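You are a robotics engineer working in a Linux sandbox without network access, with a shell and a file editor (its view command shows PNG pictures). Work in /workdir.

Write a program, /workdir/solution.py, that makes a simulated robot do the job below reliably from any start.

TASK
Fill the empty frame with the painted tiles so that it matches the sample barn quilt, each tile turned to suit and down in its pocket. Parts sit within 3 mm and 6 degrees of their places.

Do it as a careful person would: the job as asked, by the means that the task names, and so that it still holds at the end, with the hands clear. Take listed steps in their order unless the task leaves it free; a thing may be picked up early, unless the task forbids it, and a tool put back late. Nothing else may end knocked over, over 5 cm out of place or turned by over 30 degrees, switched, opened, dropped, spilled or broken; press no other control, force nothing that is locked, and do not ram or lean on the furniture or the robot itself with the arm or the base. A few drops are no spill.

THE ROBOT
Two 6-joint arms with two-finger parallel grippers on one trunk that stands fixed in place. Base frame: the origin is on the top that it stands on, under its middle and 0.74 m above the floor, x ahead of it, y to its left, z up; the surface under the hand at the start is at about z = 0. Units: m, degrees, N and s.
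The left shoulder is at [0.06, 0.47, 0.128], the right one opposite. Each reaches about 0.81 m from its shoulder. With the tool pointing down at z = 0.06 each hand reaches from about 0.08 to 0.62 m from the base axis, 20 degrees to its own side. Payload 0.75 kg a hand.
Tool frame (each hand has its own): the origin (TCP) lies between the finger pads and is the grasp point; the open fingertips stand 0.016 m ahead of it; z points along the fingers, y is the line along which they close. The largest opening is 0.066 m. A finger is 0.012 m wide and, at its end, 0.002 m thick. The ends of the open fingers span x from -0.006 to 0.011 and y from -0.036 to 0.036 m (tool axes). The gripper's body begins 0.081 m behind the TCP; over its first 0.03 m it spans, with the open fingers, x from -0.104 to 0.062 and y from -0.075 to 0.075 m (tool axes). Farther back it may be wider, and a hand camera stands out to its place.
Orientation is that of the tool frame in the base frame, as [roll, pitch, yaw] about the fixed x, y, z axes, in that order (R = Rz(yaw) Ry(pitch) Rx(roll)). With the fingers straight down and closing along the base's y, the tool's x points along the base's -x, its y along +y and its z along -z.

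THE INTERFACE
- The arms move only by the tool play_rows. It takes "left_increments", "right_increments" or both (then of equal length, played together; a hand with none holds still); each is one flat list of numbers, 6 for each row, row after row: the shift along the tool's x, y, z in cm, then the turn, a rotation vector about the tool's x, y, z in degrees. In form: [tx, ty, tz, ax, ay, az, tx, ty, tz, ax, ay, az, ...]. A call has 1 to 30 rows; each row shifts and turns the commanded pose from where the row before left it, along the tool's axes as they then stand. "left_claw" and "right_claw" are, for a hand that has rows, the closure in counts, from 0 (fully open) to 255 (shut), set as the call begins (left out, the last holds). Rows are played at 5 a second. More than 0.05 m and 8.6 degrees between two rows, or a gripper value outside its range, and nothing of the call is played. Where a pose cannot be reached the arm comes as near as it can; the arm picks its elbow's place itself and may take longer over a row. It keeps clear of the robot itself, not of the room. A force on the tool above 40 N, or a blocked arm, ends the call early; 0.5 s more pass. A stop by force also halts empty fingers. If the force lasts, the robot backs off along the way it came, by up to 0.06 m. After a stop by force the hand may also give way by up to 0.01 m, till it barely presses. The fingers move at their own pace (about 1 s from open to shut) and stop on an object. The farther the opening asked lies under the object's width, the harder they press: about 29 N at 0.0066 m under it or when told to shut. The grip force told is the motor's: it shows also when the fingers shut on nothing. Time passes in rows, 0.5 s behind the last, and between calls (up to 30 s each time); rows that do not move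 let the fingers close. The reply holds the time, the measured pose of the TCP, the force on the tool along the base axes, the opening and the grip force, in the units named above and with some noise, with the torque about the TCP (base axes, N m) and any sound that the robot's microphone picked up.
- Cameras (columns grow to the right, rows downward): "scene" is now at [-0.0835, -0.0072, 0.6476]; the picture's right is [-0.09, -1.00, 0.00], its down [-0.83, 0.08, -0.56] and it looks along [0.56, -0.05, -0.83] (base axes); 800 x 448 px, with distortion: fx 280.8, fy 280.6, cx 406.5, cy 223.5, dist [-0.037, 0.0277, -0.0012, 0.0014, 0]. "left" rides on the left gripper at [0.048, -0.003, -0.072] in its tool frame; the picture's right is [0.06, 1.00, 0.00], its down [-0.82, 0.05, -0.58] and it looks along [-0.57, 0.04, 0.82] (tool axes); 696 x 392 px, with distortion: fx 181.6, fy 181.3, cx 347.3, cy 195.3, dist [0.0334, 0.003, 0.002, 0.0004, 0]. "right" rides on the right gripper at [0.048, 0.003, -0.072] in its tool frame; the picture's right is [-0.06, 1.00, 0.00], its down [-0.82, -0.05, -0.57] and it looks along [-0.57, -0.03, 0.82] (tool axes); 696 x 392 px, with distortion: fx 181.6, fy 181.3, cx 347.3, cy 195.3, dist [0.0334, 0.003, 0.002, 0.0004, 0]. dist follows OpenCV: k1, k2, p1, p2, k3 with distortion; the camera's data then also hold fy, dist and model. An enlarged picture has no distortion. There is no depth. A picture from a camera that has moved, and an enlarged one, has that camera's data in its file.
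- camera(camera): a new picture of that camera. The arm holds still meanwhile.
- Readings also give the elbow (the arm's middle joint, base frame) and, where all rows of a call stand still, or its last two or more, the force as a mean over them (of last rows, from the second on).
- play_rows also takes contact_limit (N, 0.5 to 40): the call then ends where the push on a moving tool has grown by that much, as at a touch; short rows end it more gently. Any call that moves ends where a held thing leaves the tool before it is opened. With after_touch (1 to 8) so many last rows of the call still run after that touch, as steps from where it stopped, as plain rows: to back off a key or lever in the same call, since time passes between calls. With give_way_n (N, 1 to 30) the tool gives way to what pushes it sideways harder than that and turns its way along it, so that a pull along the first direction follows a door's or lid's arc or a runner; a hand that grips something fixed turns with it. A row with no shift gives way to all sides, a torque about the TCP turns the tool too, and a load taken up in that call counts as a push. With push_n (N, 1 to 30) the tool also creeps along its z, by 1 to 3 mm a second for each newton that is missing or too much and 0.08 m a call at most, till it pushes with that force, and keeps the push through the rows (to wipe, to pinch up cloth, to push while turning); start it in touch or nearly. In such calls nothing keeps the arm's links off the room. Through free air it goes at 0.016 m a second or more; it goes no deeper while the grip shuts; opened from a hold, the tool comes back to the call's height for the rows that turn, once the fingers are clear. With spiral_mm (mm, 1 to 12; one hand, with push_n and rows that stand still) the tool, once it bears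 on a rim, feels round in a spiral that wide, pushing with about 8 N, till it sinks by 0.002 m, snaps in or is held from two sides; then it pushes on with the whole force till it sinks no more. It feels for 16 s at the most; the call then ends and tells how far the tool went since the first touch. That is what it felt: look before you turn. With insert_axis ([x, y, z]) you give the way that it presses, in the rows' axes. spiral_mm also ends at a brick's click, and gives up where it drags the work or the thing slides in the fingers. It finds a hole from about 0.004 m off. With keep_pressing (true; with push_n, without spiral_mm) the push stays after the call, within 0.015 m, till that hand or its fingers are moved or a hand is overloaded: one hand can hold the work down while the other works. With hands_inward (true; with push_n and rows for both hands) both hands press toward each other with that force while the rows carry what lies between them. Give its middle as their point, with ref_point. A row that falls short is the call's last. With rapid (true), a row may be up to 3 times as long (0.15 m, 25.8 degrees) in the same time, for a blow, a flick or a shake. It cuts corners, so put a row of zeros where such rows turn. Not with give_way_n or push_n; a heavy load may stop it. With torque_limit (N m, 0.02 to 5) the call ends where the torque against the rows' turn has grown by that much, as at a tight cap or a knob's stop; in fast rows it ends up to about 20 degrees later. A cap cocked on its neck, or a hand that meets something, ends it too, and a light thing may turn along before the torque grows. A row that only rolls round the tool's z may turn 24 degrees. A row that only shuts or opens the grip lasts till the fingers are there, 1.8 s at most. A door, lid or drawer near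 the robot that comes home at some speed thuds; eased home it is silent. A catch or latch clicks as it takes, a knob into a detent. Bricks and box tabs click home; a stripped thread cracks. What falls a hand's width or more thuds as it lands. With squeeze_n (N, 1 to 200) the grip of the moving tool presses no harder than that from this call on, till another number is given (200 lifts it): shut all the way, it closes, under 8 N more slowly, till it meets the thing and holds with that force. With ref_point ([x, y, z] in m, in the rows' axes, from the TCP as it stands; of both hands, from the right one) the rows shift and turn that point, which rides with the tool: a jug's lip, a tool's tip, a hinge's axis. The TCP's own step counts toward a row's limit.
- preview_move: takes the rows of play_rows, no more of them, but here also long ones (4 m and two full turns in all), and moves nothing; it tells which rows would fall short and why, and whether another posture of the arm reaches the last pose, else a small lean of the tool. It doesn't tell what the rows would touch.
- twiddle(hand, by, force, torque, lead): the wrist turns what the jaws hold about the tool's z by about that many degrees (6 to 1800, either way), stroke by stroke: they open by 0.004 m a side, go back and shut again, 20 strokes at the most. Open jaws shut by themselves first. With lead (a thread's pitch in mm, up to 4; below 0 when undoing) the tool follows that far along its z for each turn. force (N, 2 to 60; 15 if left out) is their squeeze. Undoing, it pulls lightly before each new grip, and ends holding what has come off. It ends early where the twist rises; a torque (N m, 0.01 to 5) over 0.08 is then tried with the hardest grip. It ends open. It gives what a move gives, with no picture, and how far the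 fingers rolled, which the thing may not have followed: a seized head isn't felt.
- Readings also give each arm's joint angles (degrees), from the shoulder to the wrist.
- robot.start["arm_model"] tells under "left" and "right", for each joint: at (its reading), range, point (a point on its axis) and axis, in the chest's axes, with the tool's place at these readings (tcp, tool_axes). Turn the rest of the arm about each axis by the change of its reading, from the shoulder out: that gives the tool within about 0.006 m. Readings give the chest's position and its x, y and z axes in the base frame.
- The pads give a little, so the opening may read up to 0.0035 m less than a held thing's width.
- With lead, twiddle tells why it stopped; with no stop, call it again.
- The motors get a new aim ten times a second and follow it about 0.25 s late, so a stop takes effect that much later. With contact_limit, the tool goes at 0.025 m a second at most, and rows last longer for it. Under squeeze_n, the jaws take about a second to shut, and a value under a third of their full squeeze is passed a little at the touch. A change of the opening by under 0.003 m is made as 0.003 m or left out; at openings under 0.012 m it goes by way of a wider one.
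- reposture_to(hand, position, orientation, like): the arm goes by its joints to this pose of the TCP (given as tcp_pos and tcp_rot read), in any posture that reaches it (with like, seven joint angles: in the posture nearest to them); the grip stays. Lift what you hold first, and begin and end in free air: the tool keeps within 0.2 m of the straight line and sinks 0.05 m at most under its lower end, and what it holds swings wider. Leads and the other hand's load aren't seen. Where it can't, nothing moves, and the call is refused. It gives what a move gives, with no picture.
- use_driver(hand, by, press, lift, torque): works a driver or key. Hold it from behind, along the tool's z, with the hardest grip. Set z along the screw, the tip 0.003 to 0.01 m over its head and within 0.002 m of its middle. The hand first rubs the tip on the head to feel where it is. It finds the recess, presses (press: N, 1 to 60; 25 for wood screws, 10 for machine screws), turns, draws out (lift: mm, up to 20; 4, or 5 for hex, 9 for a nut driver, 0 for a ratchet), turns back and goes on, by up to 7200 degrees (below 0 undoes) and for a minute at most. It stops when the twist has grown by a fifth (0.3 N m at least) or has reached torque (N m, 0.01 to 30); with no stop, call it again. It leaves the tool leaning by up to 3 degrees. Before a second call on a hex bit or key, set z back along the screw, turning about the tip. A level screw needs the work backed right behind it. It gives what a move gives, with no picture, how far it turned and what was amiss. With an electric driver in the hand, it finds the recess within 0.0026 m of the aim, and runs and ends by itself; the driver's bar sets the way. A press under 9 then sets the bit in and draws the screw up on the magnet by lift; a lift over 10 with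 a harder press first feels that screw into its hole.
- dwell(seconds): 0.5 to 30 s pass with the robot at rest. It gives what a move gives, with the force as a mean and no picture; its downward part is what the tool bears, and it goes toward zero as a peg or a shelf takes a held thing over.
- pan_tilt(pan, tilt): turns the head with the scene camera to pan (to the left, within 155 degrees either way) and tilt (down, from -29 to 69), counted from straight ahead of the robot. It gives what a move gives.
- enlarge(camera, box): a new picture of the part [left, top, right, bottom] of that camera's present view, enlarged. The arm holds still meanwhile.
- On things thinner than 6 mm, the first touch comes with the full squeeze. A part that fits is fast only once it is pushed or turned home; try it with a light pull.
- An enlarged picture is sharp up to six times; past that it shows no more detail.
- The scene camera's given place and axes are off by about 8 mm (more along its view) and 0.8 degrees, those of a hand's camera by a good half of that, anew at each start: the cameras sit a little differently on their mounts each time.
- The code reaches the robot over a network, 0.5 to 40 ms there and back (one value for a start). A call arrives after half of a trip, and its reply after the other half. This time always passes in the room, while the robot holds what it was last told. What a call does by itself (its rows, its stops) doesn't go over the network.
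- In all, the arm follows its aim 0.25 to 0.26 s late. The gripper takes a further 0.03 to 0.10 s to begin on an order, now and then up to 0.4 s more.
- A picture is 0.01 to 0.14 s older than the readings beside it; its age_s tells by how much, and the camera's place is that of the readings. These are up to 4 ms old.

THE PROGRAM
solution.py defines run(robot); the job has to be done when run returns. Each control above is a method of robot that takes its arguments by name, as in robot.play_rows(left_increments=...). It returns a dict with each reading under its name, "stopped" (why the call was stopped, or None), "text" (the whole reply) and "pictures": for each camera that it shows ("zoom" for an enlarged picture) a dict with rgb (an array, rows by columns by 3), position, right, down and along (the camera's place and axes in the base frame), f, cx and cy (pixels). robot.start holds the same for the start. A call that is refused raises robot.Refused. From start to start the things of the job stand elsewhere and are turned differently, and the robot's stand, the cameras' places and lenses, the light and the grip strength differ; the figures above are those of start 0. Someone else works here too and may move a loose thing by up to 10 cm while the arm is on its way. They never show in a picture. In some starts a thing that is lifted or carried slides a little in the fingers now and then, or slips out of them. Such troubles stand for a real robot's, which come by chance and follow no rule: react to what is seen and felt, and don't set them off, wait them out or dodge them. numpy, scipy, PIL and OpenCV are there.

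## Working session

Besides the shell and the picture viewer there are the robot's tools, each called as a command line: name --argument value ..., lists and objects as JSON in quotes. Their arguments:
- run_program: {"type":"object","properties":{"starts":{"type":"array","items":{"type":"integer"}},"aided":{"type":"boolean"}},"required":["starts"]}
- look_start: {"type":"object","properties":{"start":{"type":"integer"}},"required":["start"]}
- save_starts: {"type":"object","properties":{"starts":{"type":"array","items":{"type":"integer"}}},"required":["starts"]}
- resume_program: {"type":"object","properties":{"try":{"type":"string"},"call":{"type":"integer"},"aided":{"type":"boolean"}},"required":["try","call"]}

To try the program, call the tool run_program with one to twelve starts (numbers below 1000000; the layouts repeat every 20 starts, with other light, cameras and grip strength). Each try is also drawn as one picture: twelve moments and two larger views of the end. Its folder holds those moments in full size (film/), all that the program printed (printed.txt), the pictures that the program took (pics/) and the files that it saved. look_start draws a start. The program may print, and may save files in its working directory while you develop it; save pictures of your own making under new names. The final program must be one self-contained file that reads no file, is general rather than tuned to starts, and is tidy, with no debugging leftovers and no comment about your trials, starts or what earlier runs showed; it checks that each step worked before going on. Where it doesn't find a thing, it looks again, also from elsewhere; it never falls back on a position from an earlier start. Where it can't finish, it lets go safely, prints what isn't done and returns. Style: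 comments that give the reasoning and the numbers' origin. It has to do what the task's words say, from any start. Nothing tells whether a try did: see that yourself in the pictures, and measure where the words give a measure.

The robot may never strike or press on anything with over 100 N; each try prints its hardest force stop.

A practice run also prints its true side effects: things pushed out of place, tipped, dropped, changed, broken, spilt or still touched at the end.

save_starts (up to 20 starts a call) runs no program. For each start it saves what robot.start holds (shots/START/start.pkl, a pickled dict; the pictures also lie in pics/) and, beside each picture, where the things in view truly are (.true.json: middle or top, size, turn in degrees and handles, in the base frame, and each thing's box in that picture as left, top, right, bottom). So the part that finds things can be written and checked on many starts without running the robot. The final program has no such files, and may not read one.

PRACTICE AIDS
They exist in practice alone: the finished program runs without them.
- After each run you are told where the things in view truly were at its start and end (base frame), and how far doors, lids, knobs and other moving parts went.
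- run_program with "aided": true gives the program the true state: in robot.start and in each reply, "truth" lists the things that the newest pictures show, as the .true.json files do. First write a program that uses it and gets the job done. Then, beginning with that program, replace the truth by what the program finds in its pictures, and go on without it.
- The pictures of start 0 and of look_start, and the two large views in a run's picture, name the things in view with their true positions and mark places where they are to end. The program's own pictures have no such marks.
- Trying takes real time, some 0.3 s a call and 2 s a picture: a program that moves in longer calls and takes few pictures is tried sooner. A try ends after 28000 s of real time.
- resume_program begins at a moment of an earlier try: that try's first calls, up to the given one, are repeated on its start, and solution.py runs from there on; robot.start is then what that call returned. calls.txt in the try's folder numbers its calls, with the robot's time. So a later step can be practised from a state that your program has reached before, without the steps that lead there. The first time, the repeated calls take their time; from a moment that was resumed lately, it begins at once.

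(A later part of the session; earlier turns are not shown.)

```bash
        """The empty pocket in which the tile lies, if it is the right one and rightly turned."""
        for pocket in POCKETS:
            seat = self.seat(pocket)
            if (pocket not in self.seated and self.pattern[pocket][0] == tile.kind and near_any(seat, [tile], 0.01)
                    and abs(difference(seat, tile.pose)[5]) < 15 * DEG and self.failed(seat, None, "settle") < 2):
                return pocket
        return None

    # The course of the job

    def step(self):
        """Clears a stray tile off the frame, else settles one, else fills the next pocket."""
        on_frame = [tile for tile in self.loose
                    if np.abs((inverse(self.frame) @ tile.pose)[:2, 3]).max() < 2 * PITCH + 1.2 * HALF_TILE]
        strays = [tile for tile in on_frame if self.own_pocket(tile) is None]
        if strays:
            tile = max(strays, key=lambda stray: stray.pose[2, 3])
            _, arm, grip, _ = self.best_way({arm: self.pick_costs(arm, tile) for arm in self.arms},
                                            {arm: {} for arm in self.arms})
            if arm is None:
                raise Trouble("a stray tile on the frame is out of reach")
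            self.pick(arm, tile, grip)
            self.set_down(arm)
            self.survey()
        elif on_frame:
            self.inspect(on_frame[0], self.own_pocket(on_frame[0]))
        else:
            pocket, tile, (_, arm, grip, direct) = self.plan()
            self.pick(arm, tile, grip)
            if direct:
                self.insert(arm, pocket)
            else:
                self.set_down(arm)

    def free_hands(self):
        """Puts down whatever is still held and takes both arms out of the way."""
        for arm in self.arms:
            if arm.tile and not arm.grips():
                # It has slipped out, or is pinched askew at the place where it lay.
                arm.tile = None
                arm.set_opening(max(arm.gap + 6 * MM, 12 * MM))
            arm.regain_aim()
            if arm.tile:
                self.set_down(arm)
        for arm in self.arms:
            arm.park()

    def do(self):
        for arm in self.arms:
            arm.reposture(arm.parking)
        self.find_frame_and_sample()
        for arm in self.arms:
            self.calibrate(arm)
        setbacks, upset = 0, True
        for _ in range(MOST_STEPS):
            done = len(self.seated)
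            try:
                if upset or (done == len(POCKETS) and not self.surveyed):
                    self.free_hands()
                    self.survey()
                    upset = False
                if len(self.seated) == len(POCKETS):
                    return
                self.step()
            except (Trouble, self.robot.Refused) as trouble:
                print("Looking again:", trouble)
                setbacks, upset = setbacks + 1, True
            if len(self.seated) > done:
                setbacks = 0
            if setbacks == MOST_SETBACKS:
                return


def run(robot):
    job = Job(robot)
    for part in (job.do, job.free_hands):
        try:
            part()
        except (Trouble, robot.Refused) as trouble:
            print("Stopped:", trouble)
    missing = [pocket for pocket in POCKETS if pocket not in job.seated]
    print(f"Not done: pockets (row, column) {missing}." if missing else "The quilt is complete.")
E
python - <<'E'
s=open('/workdir/src/a_head.py').read()
s=s.replace("import copy\n","import contextlib\nimport copy\n"); open('/workdir/src/a_head.py','w').write(s)
s=open('/workdir/src/c_arm.py').read()
s=s.replace("TIP_VIEW =","WIDE_VIEW = [70, 0, 626, 313]\nTIP_VIEW =")
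s=s.replace('''    # Motion
''','''    def drawn_in(self, tips, spare=8 * MM):
        """The pose, moved towards the shoulder till that much reach is to spare."""
        while self.reach(tips) > LONGEST_REACH - spare and abs(tips[2, 3]) < 0.3:
            tips = shifted(tips, 2 * MM * unit((self.shoulder() - tips[:3, 3]) * (1, 1, 0)))
        return tips

    # Motion
''')
a=s.index("            here = self.tips()\n            while True:"); b=s.index("    def set_opening")
s=s[:a]+'''            here = self.tips()
            high = self.drawn_in(shifted(here, UP * max(0.01, 0.1 - here[2, 3])))
            self.move((here @ pose(-UP * 8 * MM), 3 * MM), (high, 0.01))
            self.reposture(high)

'''+s[b:]
s=s.replace('''    def learn_band(self''','''    def place(self, target, step, tolerance):
        """A fine move, corrected till the fingertips are over the target."""
        self.move((target, step), fine=True)
        for _ in range(2):
            miss = self.tips()[:3, 3] - target[:3, 3]
            if np.abs(miss[:2]).max() > tolerance:
                # Going on downwards keeps most joints at the edge of their band.
                self.move((shifted(target, UP * (miss[2] - 0.5 * MM)), 1 * MM), fine=True)

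    def learn_band(self''')
s=s.replace("raised = [shifted(p, UP * max(0, TRAVEL_Z - p[2, 3])) for p in (here, target)]","raised = [self.drawn_in(shifted(p, UP * max(0, TRAVEL_Z - p[2, 3])), 0) for p in (here, target)]")
open('/workdir/src/c_arm.py','w').write(s)
E
cat > src/z_dev.py <<'E'


# ---- development hooks (never part of the final program)
import pickle, time, traceback
_LOG = []; _OUT = []; _N = [0]; _FAULT = {}
np.set_printoptions(precision=2, suppress=True, linewidth=220)
def _say(*a):
    _OUT.append('%d ' % _N[0] + ' '.join(str(x) for x in a))
class _Rec:
    def __init__(s, robot):
        s._r = robot; s.start = robot.start; s.Refused = robot.Refused
    def __getattr__(s, name):
        def call(**kw):
            r = getattr(s._r, name)(**kw); _N[0] += 1
            q = dict(r); q['pictures'] = {k: {a: b for a, b in p.items() if a != 'rgb'} for k, p in r['pictures'].items()}
            _LOG.append((name, kw, q))
            if r.get('stopped'): _say('STOPPED', r['stopped'])
            return r
        return call
def _d(v): return np.r_[v[:3] / MM, v[3:] / DEG].round(1)
def _wd(a, b): return _d(twist(a, b))
def _hook(owner, name, after=None, before=None):
    f = owner[name] if isinstance(owner, dict) else getattr(owner, name)
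    def g(*a, **k):
        if before: before(*a, **k)
        r = f(*a, **k)
        if after: after(r, *a, **k)
        return r
    owner.__setitem__(name, g) if isinstance(owner, dict) else setattr(owner, name, g)
def _moved(r, s, *legs, **k):
    t = legs[-1][0]
    _say('  move', s.side[0], (t[:3, 3] / MM).round(0), 'err', _wd(t, s.tips()), 'el', round(s.joints[2] / DEG), 'F', _LOG[-1][2].get(s.side + '_contact_force'), 'gap', round(s.gap / MM, 1), 'fine' if k.get('fine') else '', 'T' if k.get('touching') else '')
_hook(Arm, 'move', _moved)
_hook(Arm, 'set_opening', lambda r, s, o: _say('  claw', round(o / MM), round(s.gap / MM, 1), _LOG[-1][2][s.side + '_finger_force'], (s.tips()[:3, 3] / MM).round(1)))
_hook(Arm, 'find_fingers', lambda r, s: _say('fingers', r, s.mount[:3, 3] / MM))
_hook(Arm, 'learn_errors', before=lambda s, fit, frame: _say('  frame', s.side[0], round(fit.share, 2), fit.count, _d(difference(frame, fit.pose))))
_hook(Job, 'calibrate', lambda r, s, a: _say('cal', _d(a.errors[:6]), a.errors[6:10] / DEG, _d(a.errors[10:16]), a.errors[16:] / DEG, 'band', a.band_errors / DEG))
_hook(Job, 'survey', lambda r, s: _say('survey', len(s.seated), len(s.loose), ' '.join('%s%d,%d,%d/%d' % (t.kind[0], *(t.pose[:3, 3] / MM).round(), round(tilt_of(t.pose) / DEG)) for t in s.loose)))
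_hook(Job, 'pick', before=lambda s, a, t, g: _say('PICK', a.side, t.kind, (t.pose[:3, 3] / MM).round(), 'tilt', round(tilt_of(t.pose) / DEG), g[0], round(g[1] / DEG), 't', [r for r in _LOG if 'time_s' in r[2]][-1][2]['time_s']))
_hook(Job, 'insert', before=lambda s, a, p: _say('INSERT', p, 'yaw', round(yaw_of(s.seat(p) @ inverse(a.held) @ DOWN) / DEG)))
_hook(Job, 'set_down', before=lambda s, a: _say('SETDOWN'))
_hook(Job, 'rub_home', before=lambda s, a, t, seat: _say('RUB', _d(difference(seat, t.pose))))
_hook(Job, 'inspect', before=lambda s, t, p: _say('INSPECT', p))
_H = [None]
_hook(Job, 'measure_held', lambda r, s, a, v: _say('  held', (a.held[:3, 3] / MM).round(1), 'change', _wd(_H[0], a.held), 'feet', (apply(inverse(s.frame), foot_corners(a.tips() @ a.held))[:, 2] / MM).round(1)), lambda s, a, v: _H.__setitem__(0, a.held))
_hook(globals(), 'fit_tile', lambda r, v, g, *a, **k: (v.camera[2, 3] < .4 or a[1][2] < .002) and _say('    tile' if v.camera[2, 3] < .4 else '    headtile', round(r.share, 2), r.count, _wd(g, r.pose), 'z', round(r.pose[2, 3] / MM, 1)))
_print = print
def print(*a): _say('PRINT', *a); _print(_N[0], *a)
_run = run
def run(robot):
    t0 = time.time(); c0 = time.process_time()
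    try: _run(_Rec(robot))
    except Exception: _say(traceback.format_exc()); _print(traceback.format_exc()[-600:])
    finally:
        _print('calls', _N[0], 'real', round(time.time() - t0), 'cpu', round(time.process_time() - c0), *['%s %d' % (k, sum(k in l for l in _OUT)) for k in ('INSERT', 'SETDOWN', 'RUB', 'INSPECT', 'survey')])
        if type(robot).__name__ != 'Replay':
            pickle.dump((robot.start, _LOG), open('log.pkl', 'wb')); open('trace.txt', 'w').write('\n'.join(_OUT) + '\n')
E
./build.sh; python -m pyflakes solution.py 2>/dev/null; python tmp/t1.py
cat > tmp/v5.py <<'E'
"""Scene survey offline on recorded runs (pictures 4..6 and the two side views)."""
import sys,json,glob,time; sys.path.insert(0,'tmp')
from replay import *
m=load('solution.py')
class R:
    def __init__(s,run):
        s.start,s.log=pickle.load(open(run+'/log.pkl','rb')); s.F=files(run); s.q=[i for i,l in enumerate(s.log) if l[1].get('camera')=='scene']
    def pan_tilt(s,**k): pass
    def camera(s,**k):
        i=s.q.pop(0); r=dict(s.log[i][2]); r['pictures']={a:dict(p,rgb=cv2.imread(s.F[i+1])[...,::-1].copy()) for a,p in r['pictures'].items()}; return r
    enlarge=camera
for run in sys.argv[1:]:
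    j=m.Job(R(run)); t=time.time(); j.find_frame_and_sample(); j.arms=[]
    sh=[]; f=m.fit_tile
    def g(*a): r=f(*a); sh.append(round(r.share,2)); return r
    m.fit_tile=g; j.survey(); m.fit_tile=f; print(m._OUT[-1]); print(sorted(sh),round(time.time()-t))
E
python tmp/v5.py runs/009_start{0,3,10,16}
```

```text
110 old [ 7.6 66.6 73.1 85.7] new [ 89.4  95.   96.3 100. ] wobble [0.  0.  0.1 0.2] [0.2 0.4 0.7 1.3] 5
0 survey 0 16 p265,238,25/1 p205,104,23/1 b489,90,24/1 t353,226,23/1 t398,67,25/1 p510,280,24/14 b281,122,23/2 r437,330,21/19 t349,-345,25/1 p478,-77,26/1 r163,-231,22/15 b507,-331,24/20 b313,-222,23/1 t197,-315,26/1 r466,-433,25/1 r437,-149,28/1
[0.0, 0.0, 0.0, 0.0, 0.0, 0.0, 0.0, 0.34, 0.35, 0.36, 0.4, 0.71, 0.89, 0.89, 0.9, 0.9, 0.91, 0.91, 0.93, 0.93, 0.94, 0.94, 0.95, 0.95, 0.98, 0.98, 1.0] 10
0 survey 0 16 p391,189,24/1 p457,211,25/1 p513,-1,25/1 r440,341,23/17 t367,349,21/12 b324,70,24/1 b187,178,23/13 t282,174,27/0 p481,-190,26/1 t208,-294,24/1 t382,-302,26/1 b389,-227,23/1 r533,-271,24/20 r321,-213,26/1 r522,-353,27/0 b511,-457,28/1
[0.0, 0.0, 0.27, 0.27, 0.3, 0.32, 0.32, 0.32, 0.33, 0.33, 0.45, 0.82, 0.84, 0.84, 0.84, 0.85, 0.91, 0.92, 0.93, 0.94, 0.94, 0.96, 0.98, 0.98, 0.98, 0.99, 1.0] 10
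0 survey 0 16 b479,49,27/1 b251,346,22/1 p289,266,23/2 p475,268,26/1 p323,384,23/1 b453,405,24/1 r273,151,26/1 t400,287,23/2 b466,-182,29/2 t172,-242,23/13 t477,-367,22/1 r362,-345,25/1 r392,-236,21/2 t459,-93,27/1 r387,-135,24/2 p262,-372,25/1
[0.0, 0.0, 0.0, 0.0, 0.0, 0.3, 0.34, 0.76, 0.83, 0.84, 0.89, 0.91, 0.91, 0.92, 0.93, 0.94, 0.95, 0.95, 0.95, 0.96, 0.96, 0.96, 0.98] 9
0 survey 0 16 p366,203,24/1 p530,203,24/15 r439,203,26/1 p482,-28,27/1 p415,391,24/13 b183,269,21/14 t493,363,24/1 t182,179,24/13 b348,282,26/1 t187,-276,23/21 r267,-358,22/2 r473,-257,25/1 t355,-323,32/0 b496,-439,22/13 r424,-439,21/14 b340,-420,27/0
[0.0, 0.0, 0.0, 0.0, 0.0, 0.0, 0.0, 0.0, 0.0, 0.0, 0.29, 0.4, 0.84, 0.84, 0.86, 0.87, 0.9, 0.9, 0.92, 0.94, 0.94, 0.94, 0.95, 0.95, 0.95, 0.97, 0.98, 0.98] 10
```

```bash
cd /workdir; wc -l src/*.py solution.py; cat build.sh; cat src/a_head.py
```

```text
   117 src/a_head.py
   456 src/b_vision.py
   351 src/c_arm.py
   543 src/d_job.py
    57 src/z_dev.py
  1524 solution.py
  3048 total
#!/bin/sh
cd /workdir
if [ "$1" = final ]; then cat src/a_head.py src/b_vision.py src/c_arm.py src/d_job.py > solution.py
else cat src/a_head.py src/b_vision.py src/c_arm.py src/d_job.py src/z_dev.py > solution.py; fi
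python -c "import ast;ast.parse(open('solution.py').read())"
"""Copy the sample barn quilt into the empty frame, tile by tile.

The head camera reads the sample and finds the frame and the loose tiles. The
arms are too soft and their readings too far off (a centimetre, some degrees)
for pockets with half a millimetre of play, so each arm is calibrated against
the frame, and every grip and every insertion is aimed by the hand's camera.

Poses are 4 x 4 matrices in the base frame; lengths are in metres and angles in
radians unless a name or a comment says otherwise.
"""
import contextlib
import copy
import itertools

import cv2
import numpy as np
from scipy.optimize import linear_sum_assignment
from scipy.spatial.transform import Rotation

MM = 0.001
DEG = np.pi / 180

# Sizes of the parts, measured in calibrated close-up pictures. A tile's own
# frame lies in the middle of its top, with the corner of its key colour (the
# one that is not cream or yellow) towards +x, +y. The quilt frame's own frame
# lies in the middle of its floor, x pointing away from the robot.
HALF_TILE = 20 * MM
TILE_HEIGHT = 18 * MM
PITCH = 44 * MM
HALF_POCKET = 20.5 * MM
DIVIDER_HEIGHT = 8.1 * MM
RIM_HEIGHT = 11.5 * MM
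WALL_FOOT = 1.7 * MM        # where the dark walls seem to begin, over a seated tile's foot
HALF_FRAME = 101.3 * MM
BOARD_Z = 9 * MM
FLOOR_Z = 15 * MM
# The fingers are wedges; measured from their silhouettes in the hand cameras.
TIP_HALF_WIDTH = 5.3 * MM
WIDENING = 0.167
THICKENING = 0.49
POCKETS = list(itertools.product(range(4), repeat=2))
SIDES = np.array([[1., 0, 0], [0, 1, 0], [-1, 0, 0], [0, -1, 0]])
UP = np.array([0., 0, 1])


# ------------------------------------------------------------------ geometry

def pose(position=(0, 0, 0), turn=(0, 0, 0)):
    """A pose from a position and a rotation vector or matrix."""
    turn = np.asarray(turn, float)
    result = np.eye(4)
    result[:3, :3] = turn if turn.ndim == 2 else cv2.Rodrigues(turn)[0]
    result[:3, 3] = position
    return result


def inverse(a):
    return pose(-a[:3, :3].T @ a[:3, 3], a[:3, :3].T)


def apply(a, points):
    return np.asarray(points) @ a[:3, :3].T + a[:3, 3]


def shifted(a, shift):
    """The pose moved along the base axes."""
    return pose(shift) @ a


def rotation_vector(matrix):
    return Rotation.from_matrix(matrix[:3, :3]).as_rotvec()


def difference(a, b):
    """Shift and turn that lead from a to b, along the axes of a."""
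    step = inverse(a) @ b
    return np.r_[step[:3, 3], rotation_vector(step)]


def twist(a, b):
    """Shift and turn that lead from a to b, along the base axes."""
    return np.r_[b[:3, 3] - a[:3, 3], rotation_vector(b @ inverse(a))]


def stepped(a, step):
    return a @ pose(step[:3], step[3:])


def yaw_of(a):
    return np.arctan2(a[1, 0] - a[0, 1], a[0, 0] + a[1, 1])


def tilt_of(a):
    return np.arccos(min(1.0, abs(a[2, 2])))


def wrapped(angle):
    return (angle + np.pi) % (2 * np.pi) - np.pi


def unit(v):
    return v / np.linalg.norm(v, axis=-1, keepdims=True)


def ramp(x, low, high):
    return np.clip((x - low) / (high - low), 0, 1)


def spread(shift, turn):
    """Standard deviations of a pose from millimetres and degrees."""
    return np.r_[np.ones(3) * shift * MM, np.ones(3) * turn * DEG]


def pocket_middle(pocket):
    """Rows count from the far side, columns from the left, as in the sample."""
    return np.array([1.5 - pocket[0], 1.5 - pocket[1], 0]) * PITCH
```

```bash
cd /workdir; cat src/c_arm.py
```

```text
# ---------------------------------------------------------------------- arms

class Trouble(Exception):
    """A step did not work out; the scene has to be looked at anew."""


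JOINTS = [0, 1, 3, 4, 5, 6]             # the third of the seven readings is fixed
TIPS = pose((0, 0, 0.016))              # the fingertips, seen from the TCP
DOWN = pose(turn=np.diag([-1., 1, -1]))
WRIST_BACK = 0.216                      # from the fingertips to the wrist's centre
LONGEST_REACH = 0.599                   # upper arm and forearm add up to 0.606
FULL_OPENING = 66.1 * MM
TRAVEL_Z = 0.07                         # a held tile then clears the others by 25 mm
HAND_VIEW = [150, 20, 545, 242]         # the part of the picture ahead of the fingers
WIDE_VIEW = [70, 0, 626, 313]
TIP_VIEW = [240, 95, 460, 219]

# What the readings do not tell, with its usual size: the place of the arm's
# foot, the zeros of four joints, the seat of the hand and the sag of three links.
ERROR_SIZES = np.r_[spread(12, (0.5, 0.5, 3)), np.full(4, 3 * DEG),
                    spread(2.5, (0.6, 0.6, 3)), np.full(3, 3 * DEG)]

# A joint follows its aim only once that leads by enough to beat the friction.
# Middle and half width of this dead band, fitted to free moves of these arms;
# two parts grow with gravity's lever about the joint (per metre).
SAG = np.array([0, 2.5, 1.3, 0, 0, 0]) * DEG
FRICTION = np.array([0.13, 0, 0.42, 0.08, 0.2, 0.18]) * DEG
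LOAD_FRICTION = np.array([0, 1.6, 0, 0, 0, 0]) * DEG
# How much middles and half widths differ from arm to arm, and from move to move.
BAND_SIZES = np.array([0.06, 0.2, 0.15, 0.06, 0.1, 0.06, 0.04, 0.15, 0.1, 0.05, 0.06, 0.05]) * DEG
BAND_NOISE = np.array([0.05, 0.12, 0.1, 0.07, 0.07, 0.1]) * DEG


def read_pose(reply, side):
    turn = Rotation.from_euler("xyz", reply[side + "_tcp_rot"], degrees=True)
    return pose(reply[side + "_tcp_pos"], turn.as_matrix())


class Arm:
    """One arm, moved by the true pose of its fingertips."""

    def __init__(self, robot, side):
        self.robot, self.side = robot, side
        self.outwards = 1 if side == "left" else -1
        # Beside the board, out of the head camera's sight lines and the other arm's way.
        self.parking = pose((0.27, 0.42 * self.outwards, 0.24)) @ DOWN
        start = robot.start
        model = start["arm_model"][side]
        self.home = np.radians(model["at"])[JOINTS]
        self.limits = np.radians(model["range"])[JOINTS]
        self.points = np.array(model["point"])[JOINTS] + start["chest position"]
        self.axes = unit(np.array(model["axis"])[JOINTS])
        self.home_tcp = read_pose(start, side)
        self.stated_mount = inverse(self.home_tcp) @ camera_pose(start["pictures"][side])
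        self.mount = inverse(TIPS) @ self.stated_mount
        self.errors = np.zeros(len(ERROR_SIZES))
        self.doubt = np.diag(ERROR_SIZES ** 2)
        self.band_errors = np.zeros(len(BAND_SIZES))
        self.band_doubt = np.diag(BAND_SIZES ** 2)
        self.joints = self.aim = self.home
        self.aim_known = False
        self.gap = start[side + "_finger_gap"]
        self.tile = self.held = None    # the tile in the fingers, and its pose seen from their tips

    # Kinematics

    def tcp(self, joints):
        """The TCP as the robot reads it, and its Jacobian."""
        chain, axes, points = np.eye(4), [], []
        for axis, point, angle in zip(self.axes, self.points, joints - self.home):
            axes.append(chain[:3, :3] @ axis)
            points.append(apply(chain, point))
            link = pose(turn=axis * angle)
            link[:3, 3] = point - link[:3, :3] @ point
            chain = chain @ link
        chain = chain @ self.home_tcp
        return chain, np.vstack([np.cross(axes, chain[:3, 3] - points).T, np.transpose(axes)])

    def read_tips(self, joints):
        return self.tcp(joints)[0]

    def tips(self, joints=None, errors=None):
        """Where the fingertips truly are at these joint readings."""
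        joints = self.joints if joints is None else joints
        errors = self.errors if errors is None else errors
        levers = self.tcp(joints)[1][2]     # gravity's lever about each joint
        bend = np.r_[0, errors[6:10], 0] + levers * np.r_[0, errors[[16, 17, 18, 18]], 0]
        foot = stepped(pose(self.points[1]), errors[:6]) @ pose(-self.points[1])
        return stepped(foot @ self.tcp(joints + bend)[0] @ TIPS, errors[10:16])

    def solve(self, target, joints, forward):
        """Newton's method for forward(joints) = target, from the given joints."""
        for _ in range(40):
            miss = twist(forward(joints), target)
            if np.abs(miss).max() < 1e-5:
                return joints
            slope = self.tcp(joints)[1]
            step = np.linalg.solve(slope.T @ slope + 1e-6 * np.eye(6), slope.T @ miss)
            joints = joints + step * min(1, 0.3 / np.abs(step).max())
            joints[2] = max(joints[2], 4 * DEG)     # the elbow stays up
        raise Trouble(f"the {self.side} arm cannot reach")

    def joints_for(self, tips, near=None):
        joints = self.solve(tips, self.joints if near is None else near, self.tips).copy()
        joints[5] = wrapped(joints[5])
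        if np.any(joints < self.limits[:, 0] + 2 * DEG) or np.any(joints > self.limits[:, 1] - 2 * DEG):
            raise Trouble(f"the {self.side} arm would meet a joint's limit")
        return joints

    def spare_shoulder(self, tips, joints):
        """Joint angles for a short step that leave the shoulder where it is, if
        pitching the hand by a degree or two is enough for that.

        The shoulder's dead band is as wide as 15 mm at the hand and its upper
        edge is unsteady, so turning it round spoils the height.
        """
        usual, spared = self.joints_for(tips, joints), joints
        for _ in range(5):
            slope = self.tcp(spared)[1]
            slope[:3, 1] = 0        # stands for a pitch about the hand itself
            step = np.linalg.solve(slope, twist(self.tips(spared), tips))
            pitch, step[1] = abs(step[1]), 0
            spared = spared + np.clip(step, -0.2, 0.2)
        rises = usual[1] < joints[1]
        return spared if pitch < (2 if rises else 0.8) * DEG and np.abs(step).max() < 1e-3 else usual

    def shoulder(self):
        return self.points[1] + self.errors[:3]

    def reach(self, tips):
        """From the shoulder to the wrist."""
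        return np.linalg.norm(apply(tips, -UP * WRIST_BACK) - self.shoulder())

    def strain(self, tips):
        """0 for an easy pose, growing towards a stretched arm, infinite out of reach."""
        x, y, _ = apply(tips, -UP * WRIST_BACK) - self.shoulder()
        roll = wrapped(np.arctan2(y, x) - yaw_of(tips @ DOWN))
        if self.reach(tips) > LONGEST_REACH or abs(roll) > 160 * DEG:
            return np.inf
        return ramp(self.reach(tips), LONGEST_REACH - 0.025, LONGEST_REACH) ** 2

    def drawn_in(self, tips, spare=8 * MM):
        """The pose, moved towards the shoulder till that much reach is to spare."""
        while self.reach(tips) > LONGEST_REACH - spare and abs(tips[2, 3]) < 0.3:
            tips = shifted(tips, 2 * MM * unit((self.shoulder() - tips[:3, 3]) * (1, 1, 0)))
        return tips

    # Motion

    def line(self, start, end, step):
        """Joint angles along a straight line of the TCP. The wrist's roll is
        spread evenly over it, so that it never passes its stop."""
        first, last = self.read_tips(start), self.read_tips(end)
        swing = np.cross(first[:3, 2], last[:3, 2])
        swing *= np.arccos(min(1, first[:3, 2] @ last[:3, 2])) / (np.linalg.norm(swing) + 1e-12)
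        shift = last[:3, 3] - first[:3, 3]
        turn = np.linalg.norm(swing) + abs(end[5] - start[5]) + 1.5 * abs(end[0] - start[0])
        count = int(np.ceil(max(np.linalg.norm(shift) / step, turn / (8 * DEG), 1)))
        path = [start]
        for part in np.arange(1, count) / count:
            between = pose(first[:3, 3] + part * shift, pose(turn=part * swing)[:3, :3] @ first[:3, :3])
            joints = self.solve(between, path[-1], self.read_tips).copy()
            joints[5] = start[5] + part * (end[5] - start[5])
            path.append(joints)
        return path[1:] + [end]

    def band(self, joints):
        """Middle and half width of each joint's dead band."""
        levers = self.tcp(joints)[1][2]
        half = FRICTION + LOAD_FRICTION * np.abs(levers) + self.band_errors[6:]
        return SAG * levers + self.band_errors[:6], np.maximum(half, 0.03 * DEG)

    def move(self, *legs, opening=None, fine=False, touching=False):
        """Takes the fingertips along legs of (pose, step per row).

        Each joint's aim is led by its dead band in the way that it has to
        turn, and a row of its own takes up the band where a leg begins. In
        fine moves no joint turns round within a leg.
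        """
        aims, joints = [], self.joints
        middle, half = self.band(joints)
        edge = np.clip((self.aim - joints - middle) / half, -1, 1)
        run = np.zeros(6)       # how far each joint has gone in its latest direction
        for target, step in legs:
            if fine:
                count = int(np.linalg.norm(twist(self.tips(joints), target)[:3]) / step) + 1
                path = np.linspace(joints, self.spare_shoulder(target, joints), count + 1)[1:]
            else:
                path = self.line(joints, self.joints_for(target, joints), step)
            for index, following in enumerate(path):
                change = following - joints
                wanted = np.where(np.abs(change) > 0.03 * DEG / len(path), np.sign(change), edge)
                if index == 0 and np.any(np.abs(wanted - edge) > 1):
                    aims.append(joints + middle + wanted * half)
                run = np.where(run * change > 0, run, 0) + change
                joints, edge = following, wanted
                middle, half = self.band(joints)
                aims.append(joints + middle + edge * half)
        began = self.joints
        self.play(aims + [aims[-1]], opening)
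        if self.aim_known and not touching:
            turned = (np.abs(run) > 0.1 * DEG) & (edge * (self.joints - began) > 0.05 * DEG)
            self.learn_band(joints - self.joints, edge, turned if fine else np.abs(run) > 0.3 * DEG,
                            0.15 if fine else 0.5)

    def place(self, target, step, tolerance):
        """A fine move, corrected till the fingertips are over the target."""
        self.move((target, step), fine=True)
        for _ in range(2):
            miss = self.tips()[:3, 3] - target[:3, 3]
            if np.abs(miss[:2]).max() > tolerance:
                # Going on downwards keeps most joints at the edge of their band.
                self.move((shifted(target, UP * (miss[2] - 0.5 * MM)), 1 * MM), fine=True)

    def learn_band(self, shortfall, edge, turned, drift):
        """A joint that has just turned freely stands at its dead band's edge (Kalman filter)."""
        self.band_doubt += np.diag((drift * BAND_SIZES * np.repeat([1, 0.3], 6)) ** 2)
        # The robot keeps to the aimed direction of the hand only within some 0.15 degrees.
        swivel = np.linalg.inv(self.tcp(self.joints)[1])[:, 3:] * 0.15 * DEG
        noise = np.diag(np.where(turned, BAND_NOISE, 100) ** 2) + swivel @ swivel.T
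        slope = np.hstack([np.eye(6), np.diag(edge)])
        gain = self.band_doubt @ slope.T @ np.linalg.inv(slope @ self.band_doubt @ slope.T + noise)
        self.band_errors += np.clip(gain @ (shortfall * turned), -2 * BAND_SIZES, 2 * BAND_SIZES)
        self.band_doubt -= gain @ slope @ self.band_doubt

    def read(self, reply):
        """The pose is read more finely than the joints, so these are worked out from it."""
        self.gap = reply[self.side + "_finger_gap"]
        self.joints = self.solve(read_pose(reply, self.side),
                                 np.radians(reply[self.side + "_joint angles"])[JOINTS], self.read_tips)
        if reply["stopped"] or "out of reach" in reply["text"]:
            self.aim, self.aim_known = self.joints + self.band(self.joints)[0], False
            raise Trouble(f"the {self.side} arm stopped: {reply['stopped'] or 'out of reach'}")

    def play(self, aims, opening=None):
        """Plays joint aims as rows of the TCP."""
        rows, last = [], self.read_tips(self.aim)
        for aim in aims:
            following = self.read_tips(aim)
            step = difference(last, following)
            parts = int(max(np.linalg.norm(step[:3]) / 0.049, np.linalg.norm(step[3:]) / (8.5 * DEG))) + 1
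            for left in range(parts, 0, -1):
                step = difference(last, following) / left
                rows.append(np.r_[step[:3] * 100, step[3:] / DEG])
                last = stepped(last, step)
        for first in range(0, len(rows), 30):
            order = {self.side + "_increments": np.ravel(rows[first:first + 30]).tolist()}
            if opening is not None:
                order[self.side + "_claw"] = int(round(255 * (1 - opening / FULL_OPENING)))
            self.read(self.robot.play_rows(**order))
        self.aim = aims[-1]

    def reposture(self, tips):
        """Rows only shift an aim that the robot does not tell; this names it outright."""
        aim = self.joints_for(tips)
        tcp = self.read_tips(aim)
        self.read(self.robot.reposture_to(
            hand=self.side, position=tcp[:3, 3].tolist(), like=np.insert(aim / DEG, 2, 0).tolist(),
            orientation=Rotation.from_matrix(tcp[:3, :3]).as_euler("xyz", degrees=True).tolist()))
        self.aim, self.aim_known = aim, True

    def regain_aim(self):
        """After a stop: straight up into free air, and there a new aim."""
        if not self.aim_known:
            here = self.tips()
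            high = self.drawn_in(shifted(here, UP * max(0.01, 0.1 - here[2, 3])))
            self.move((here @ pose(-UP * 8 * MM), 3 * MM), (high, 0.01))
            self.reposture(high)

    def set_opening(self, opening):
        """Works the fingers alone, and waits till they have come to rest."""
        for _ in range(3):
            before = self.gap
            self.play([self.aim] * 3, opening)
            if abs(self.gap - opening) < MM or abs(self.gap - before) < 0.3 * MM or (opening == 0 and self.grips()):
                break

    def grips(self):
        """Whether the opening is that of a held tile; the pads give by up to 3.5 mm."""
        return 2 * HALF_TILE - 4 * MM < self.gap < 2 * HALF_TILE + 0.8 * MM

    def open_ground(self, tips):
        """The nearest place at travel height where the hand may swing round
        freely: clear of the easel ahead and the camera's pole behind."""
        place = np.array([np.clip(tips[0, 3], 0.22, 0.42), np.clip(tips[1, 3], -0.42, 0.42),
                          max(tips[2, 3], TRAVEL_Z)])
        return shifted(tips, place - tips[:3, 3])

    def travel(self, target, opening=None):
        """Up, across the open ground, and to the target, the last part slowly."""
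        here = self.tips()
        raised = [self.drawn_in(shifted(p, UP * max(0, TRAVEL_Z - p[2, 3])), 0) for p in (here, target)]
        route = [raised[0]]
        if np.linalg.norm(difference(here, target)[3:]) > 15 * DEG or abs(here[1, 3] - target[1, 3]) > 0.1:
            route += [p for p in map(self.open_ground, raised) if self.strain(p) < np.inf]
        route.append(raised[1])
        speed = 0.025 if self.tile else 0.04
        legs, last = [], here
        for waypoint in route:
            if np.abs(difference(last, waypoint)).max() > 2 * MM:
                legs.append((waypoint, speed if legs else 0.015))
                last = waypoint
        self.move(*legs, (target, 5 * MM), opening=opening)

    def park(self):
        if np.linalg.norm(self.tips()[:3, 3] - self.parking[:3, 3]) > 0.04:
            self.travel(self.parking)

    # The hand's camera

    def look(self, box=HAND_VIEW):
        """A view from the hand, with the fingers masked."""
        picture = self.robot.enlarge(camera=self.side, box=box)["pictures"]["zoom"]
        self.joints = self.solve(camera_pose(picture) @ inverse(self.stated_mount), self.joints, self.read_tips)
        tips = self.tips()
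        view = View(picture, tips @ self.mount)
        for side in (-1, 1):
            wedge = finger_points(self.gap, side, *np.meshgrid((-1, 1), (0, 1), (0, 0.07))).reshape(-1, 3)
            knuckle = (0.02, side * (self.gap / 2 + 0.05), -0.055)
            view.hide(apply(tips, np.vstack([wedge, knuckle])))
        return view

    def find_fingers(self):
        """Learns how the camera sits relative to the fingertips."""
        picture = self.robot.enlarge(camera=self.side, box=TIP_VIEW)["pictures"]["zoom"]
        fit = fit_fingers(View(picture, self.mount), self.gap)
        if fit.share > 0.65:
            self.mount = inverse(fit.pose) @ self.mount
        return fit.share > 0.65

    def learn_errors(self, fit, frame):
        """Corrects the model so that the frame, as just seen, lies at frame
        (iterated Kalman filter)."""
        in_hand = inverse(self.tips()) @ fit.pose
        noise = np.linalg.inv(fit.information + np.diag(spread(100, 30) ** -2.0))
        noise += np.diag(spread(0.4, 0.15) ** 2)    # what the model cannot follow

        def miss(errors):
            return difference(frame, self.tips(errors=errors) @ in_hand)

        errors = self.errors
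        for _ in range(2):
            now = miss(errors)
            slope = np.column_stack([(miss(errors + step) - now) / 1e-5
                                     for step in np.eye(len(errors)) * 1e-5])
            gain = self.doubt @ slope.T @ np.linalg.inv(slope @ self.doubt @ slope.T + noise)
            errors = self.errors - gain @ (now + slope @ (self.errors - errors))
        self.errors = errors
        self.doubt = self.doubt - gain @ slope @ self.doubt + np.diag((0.005 * ERROR_SIZES) ** 2)
```

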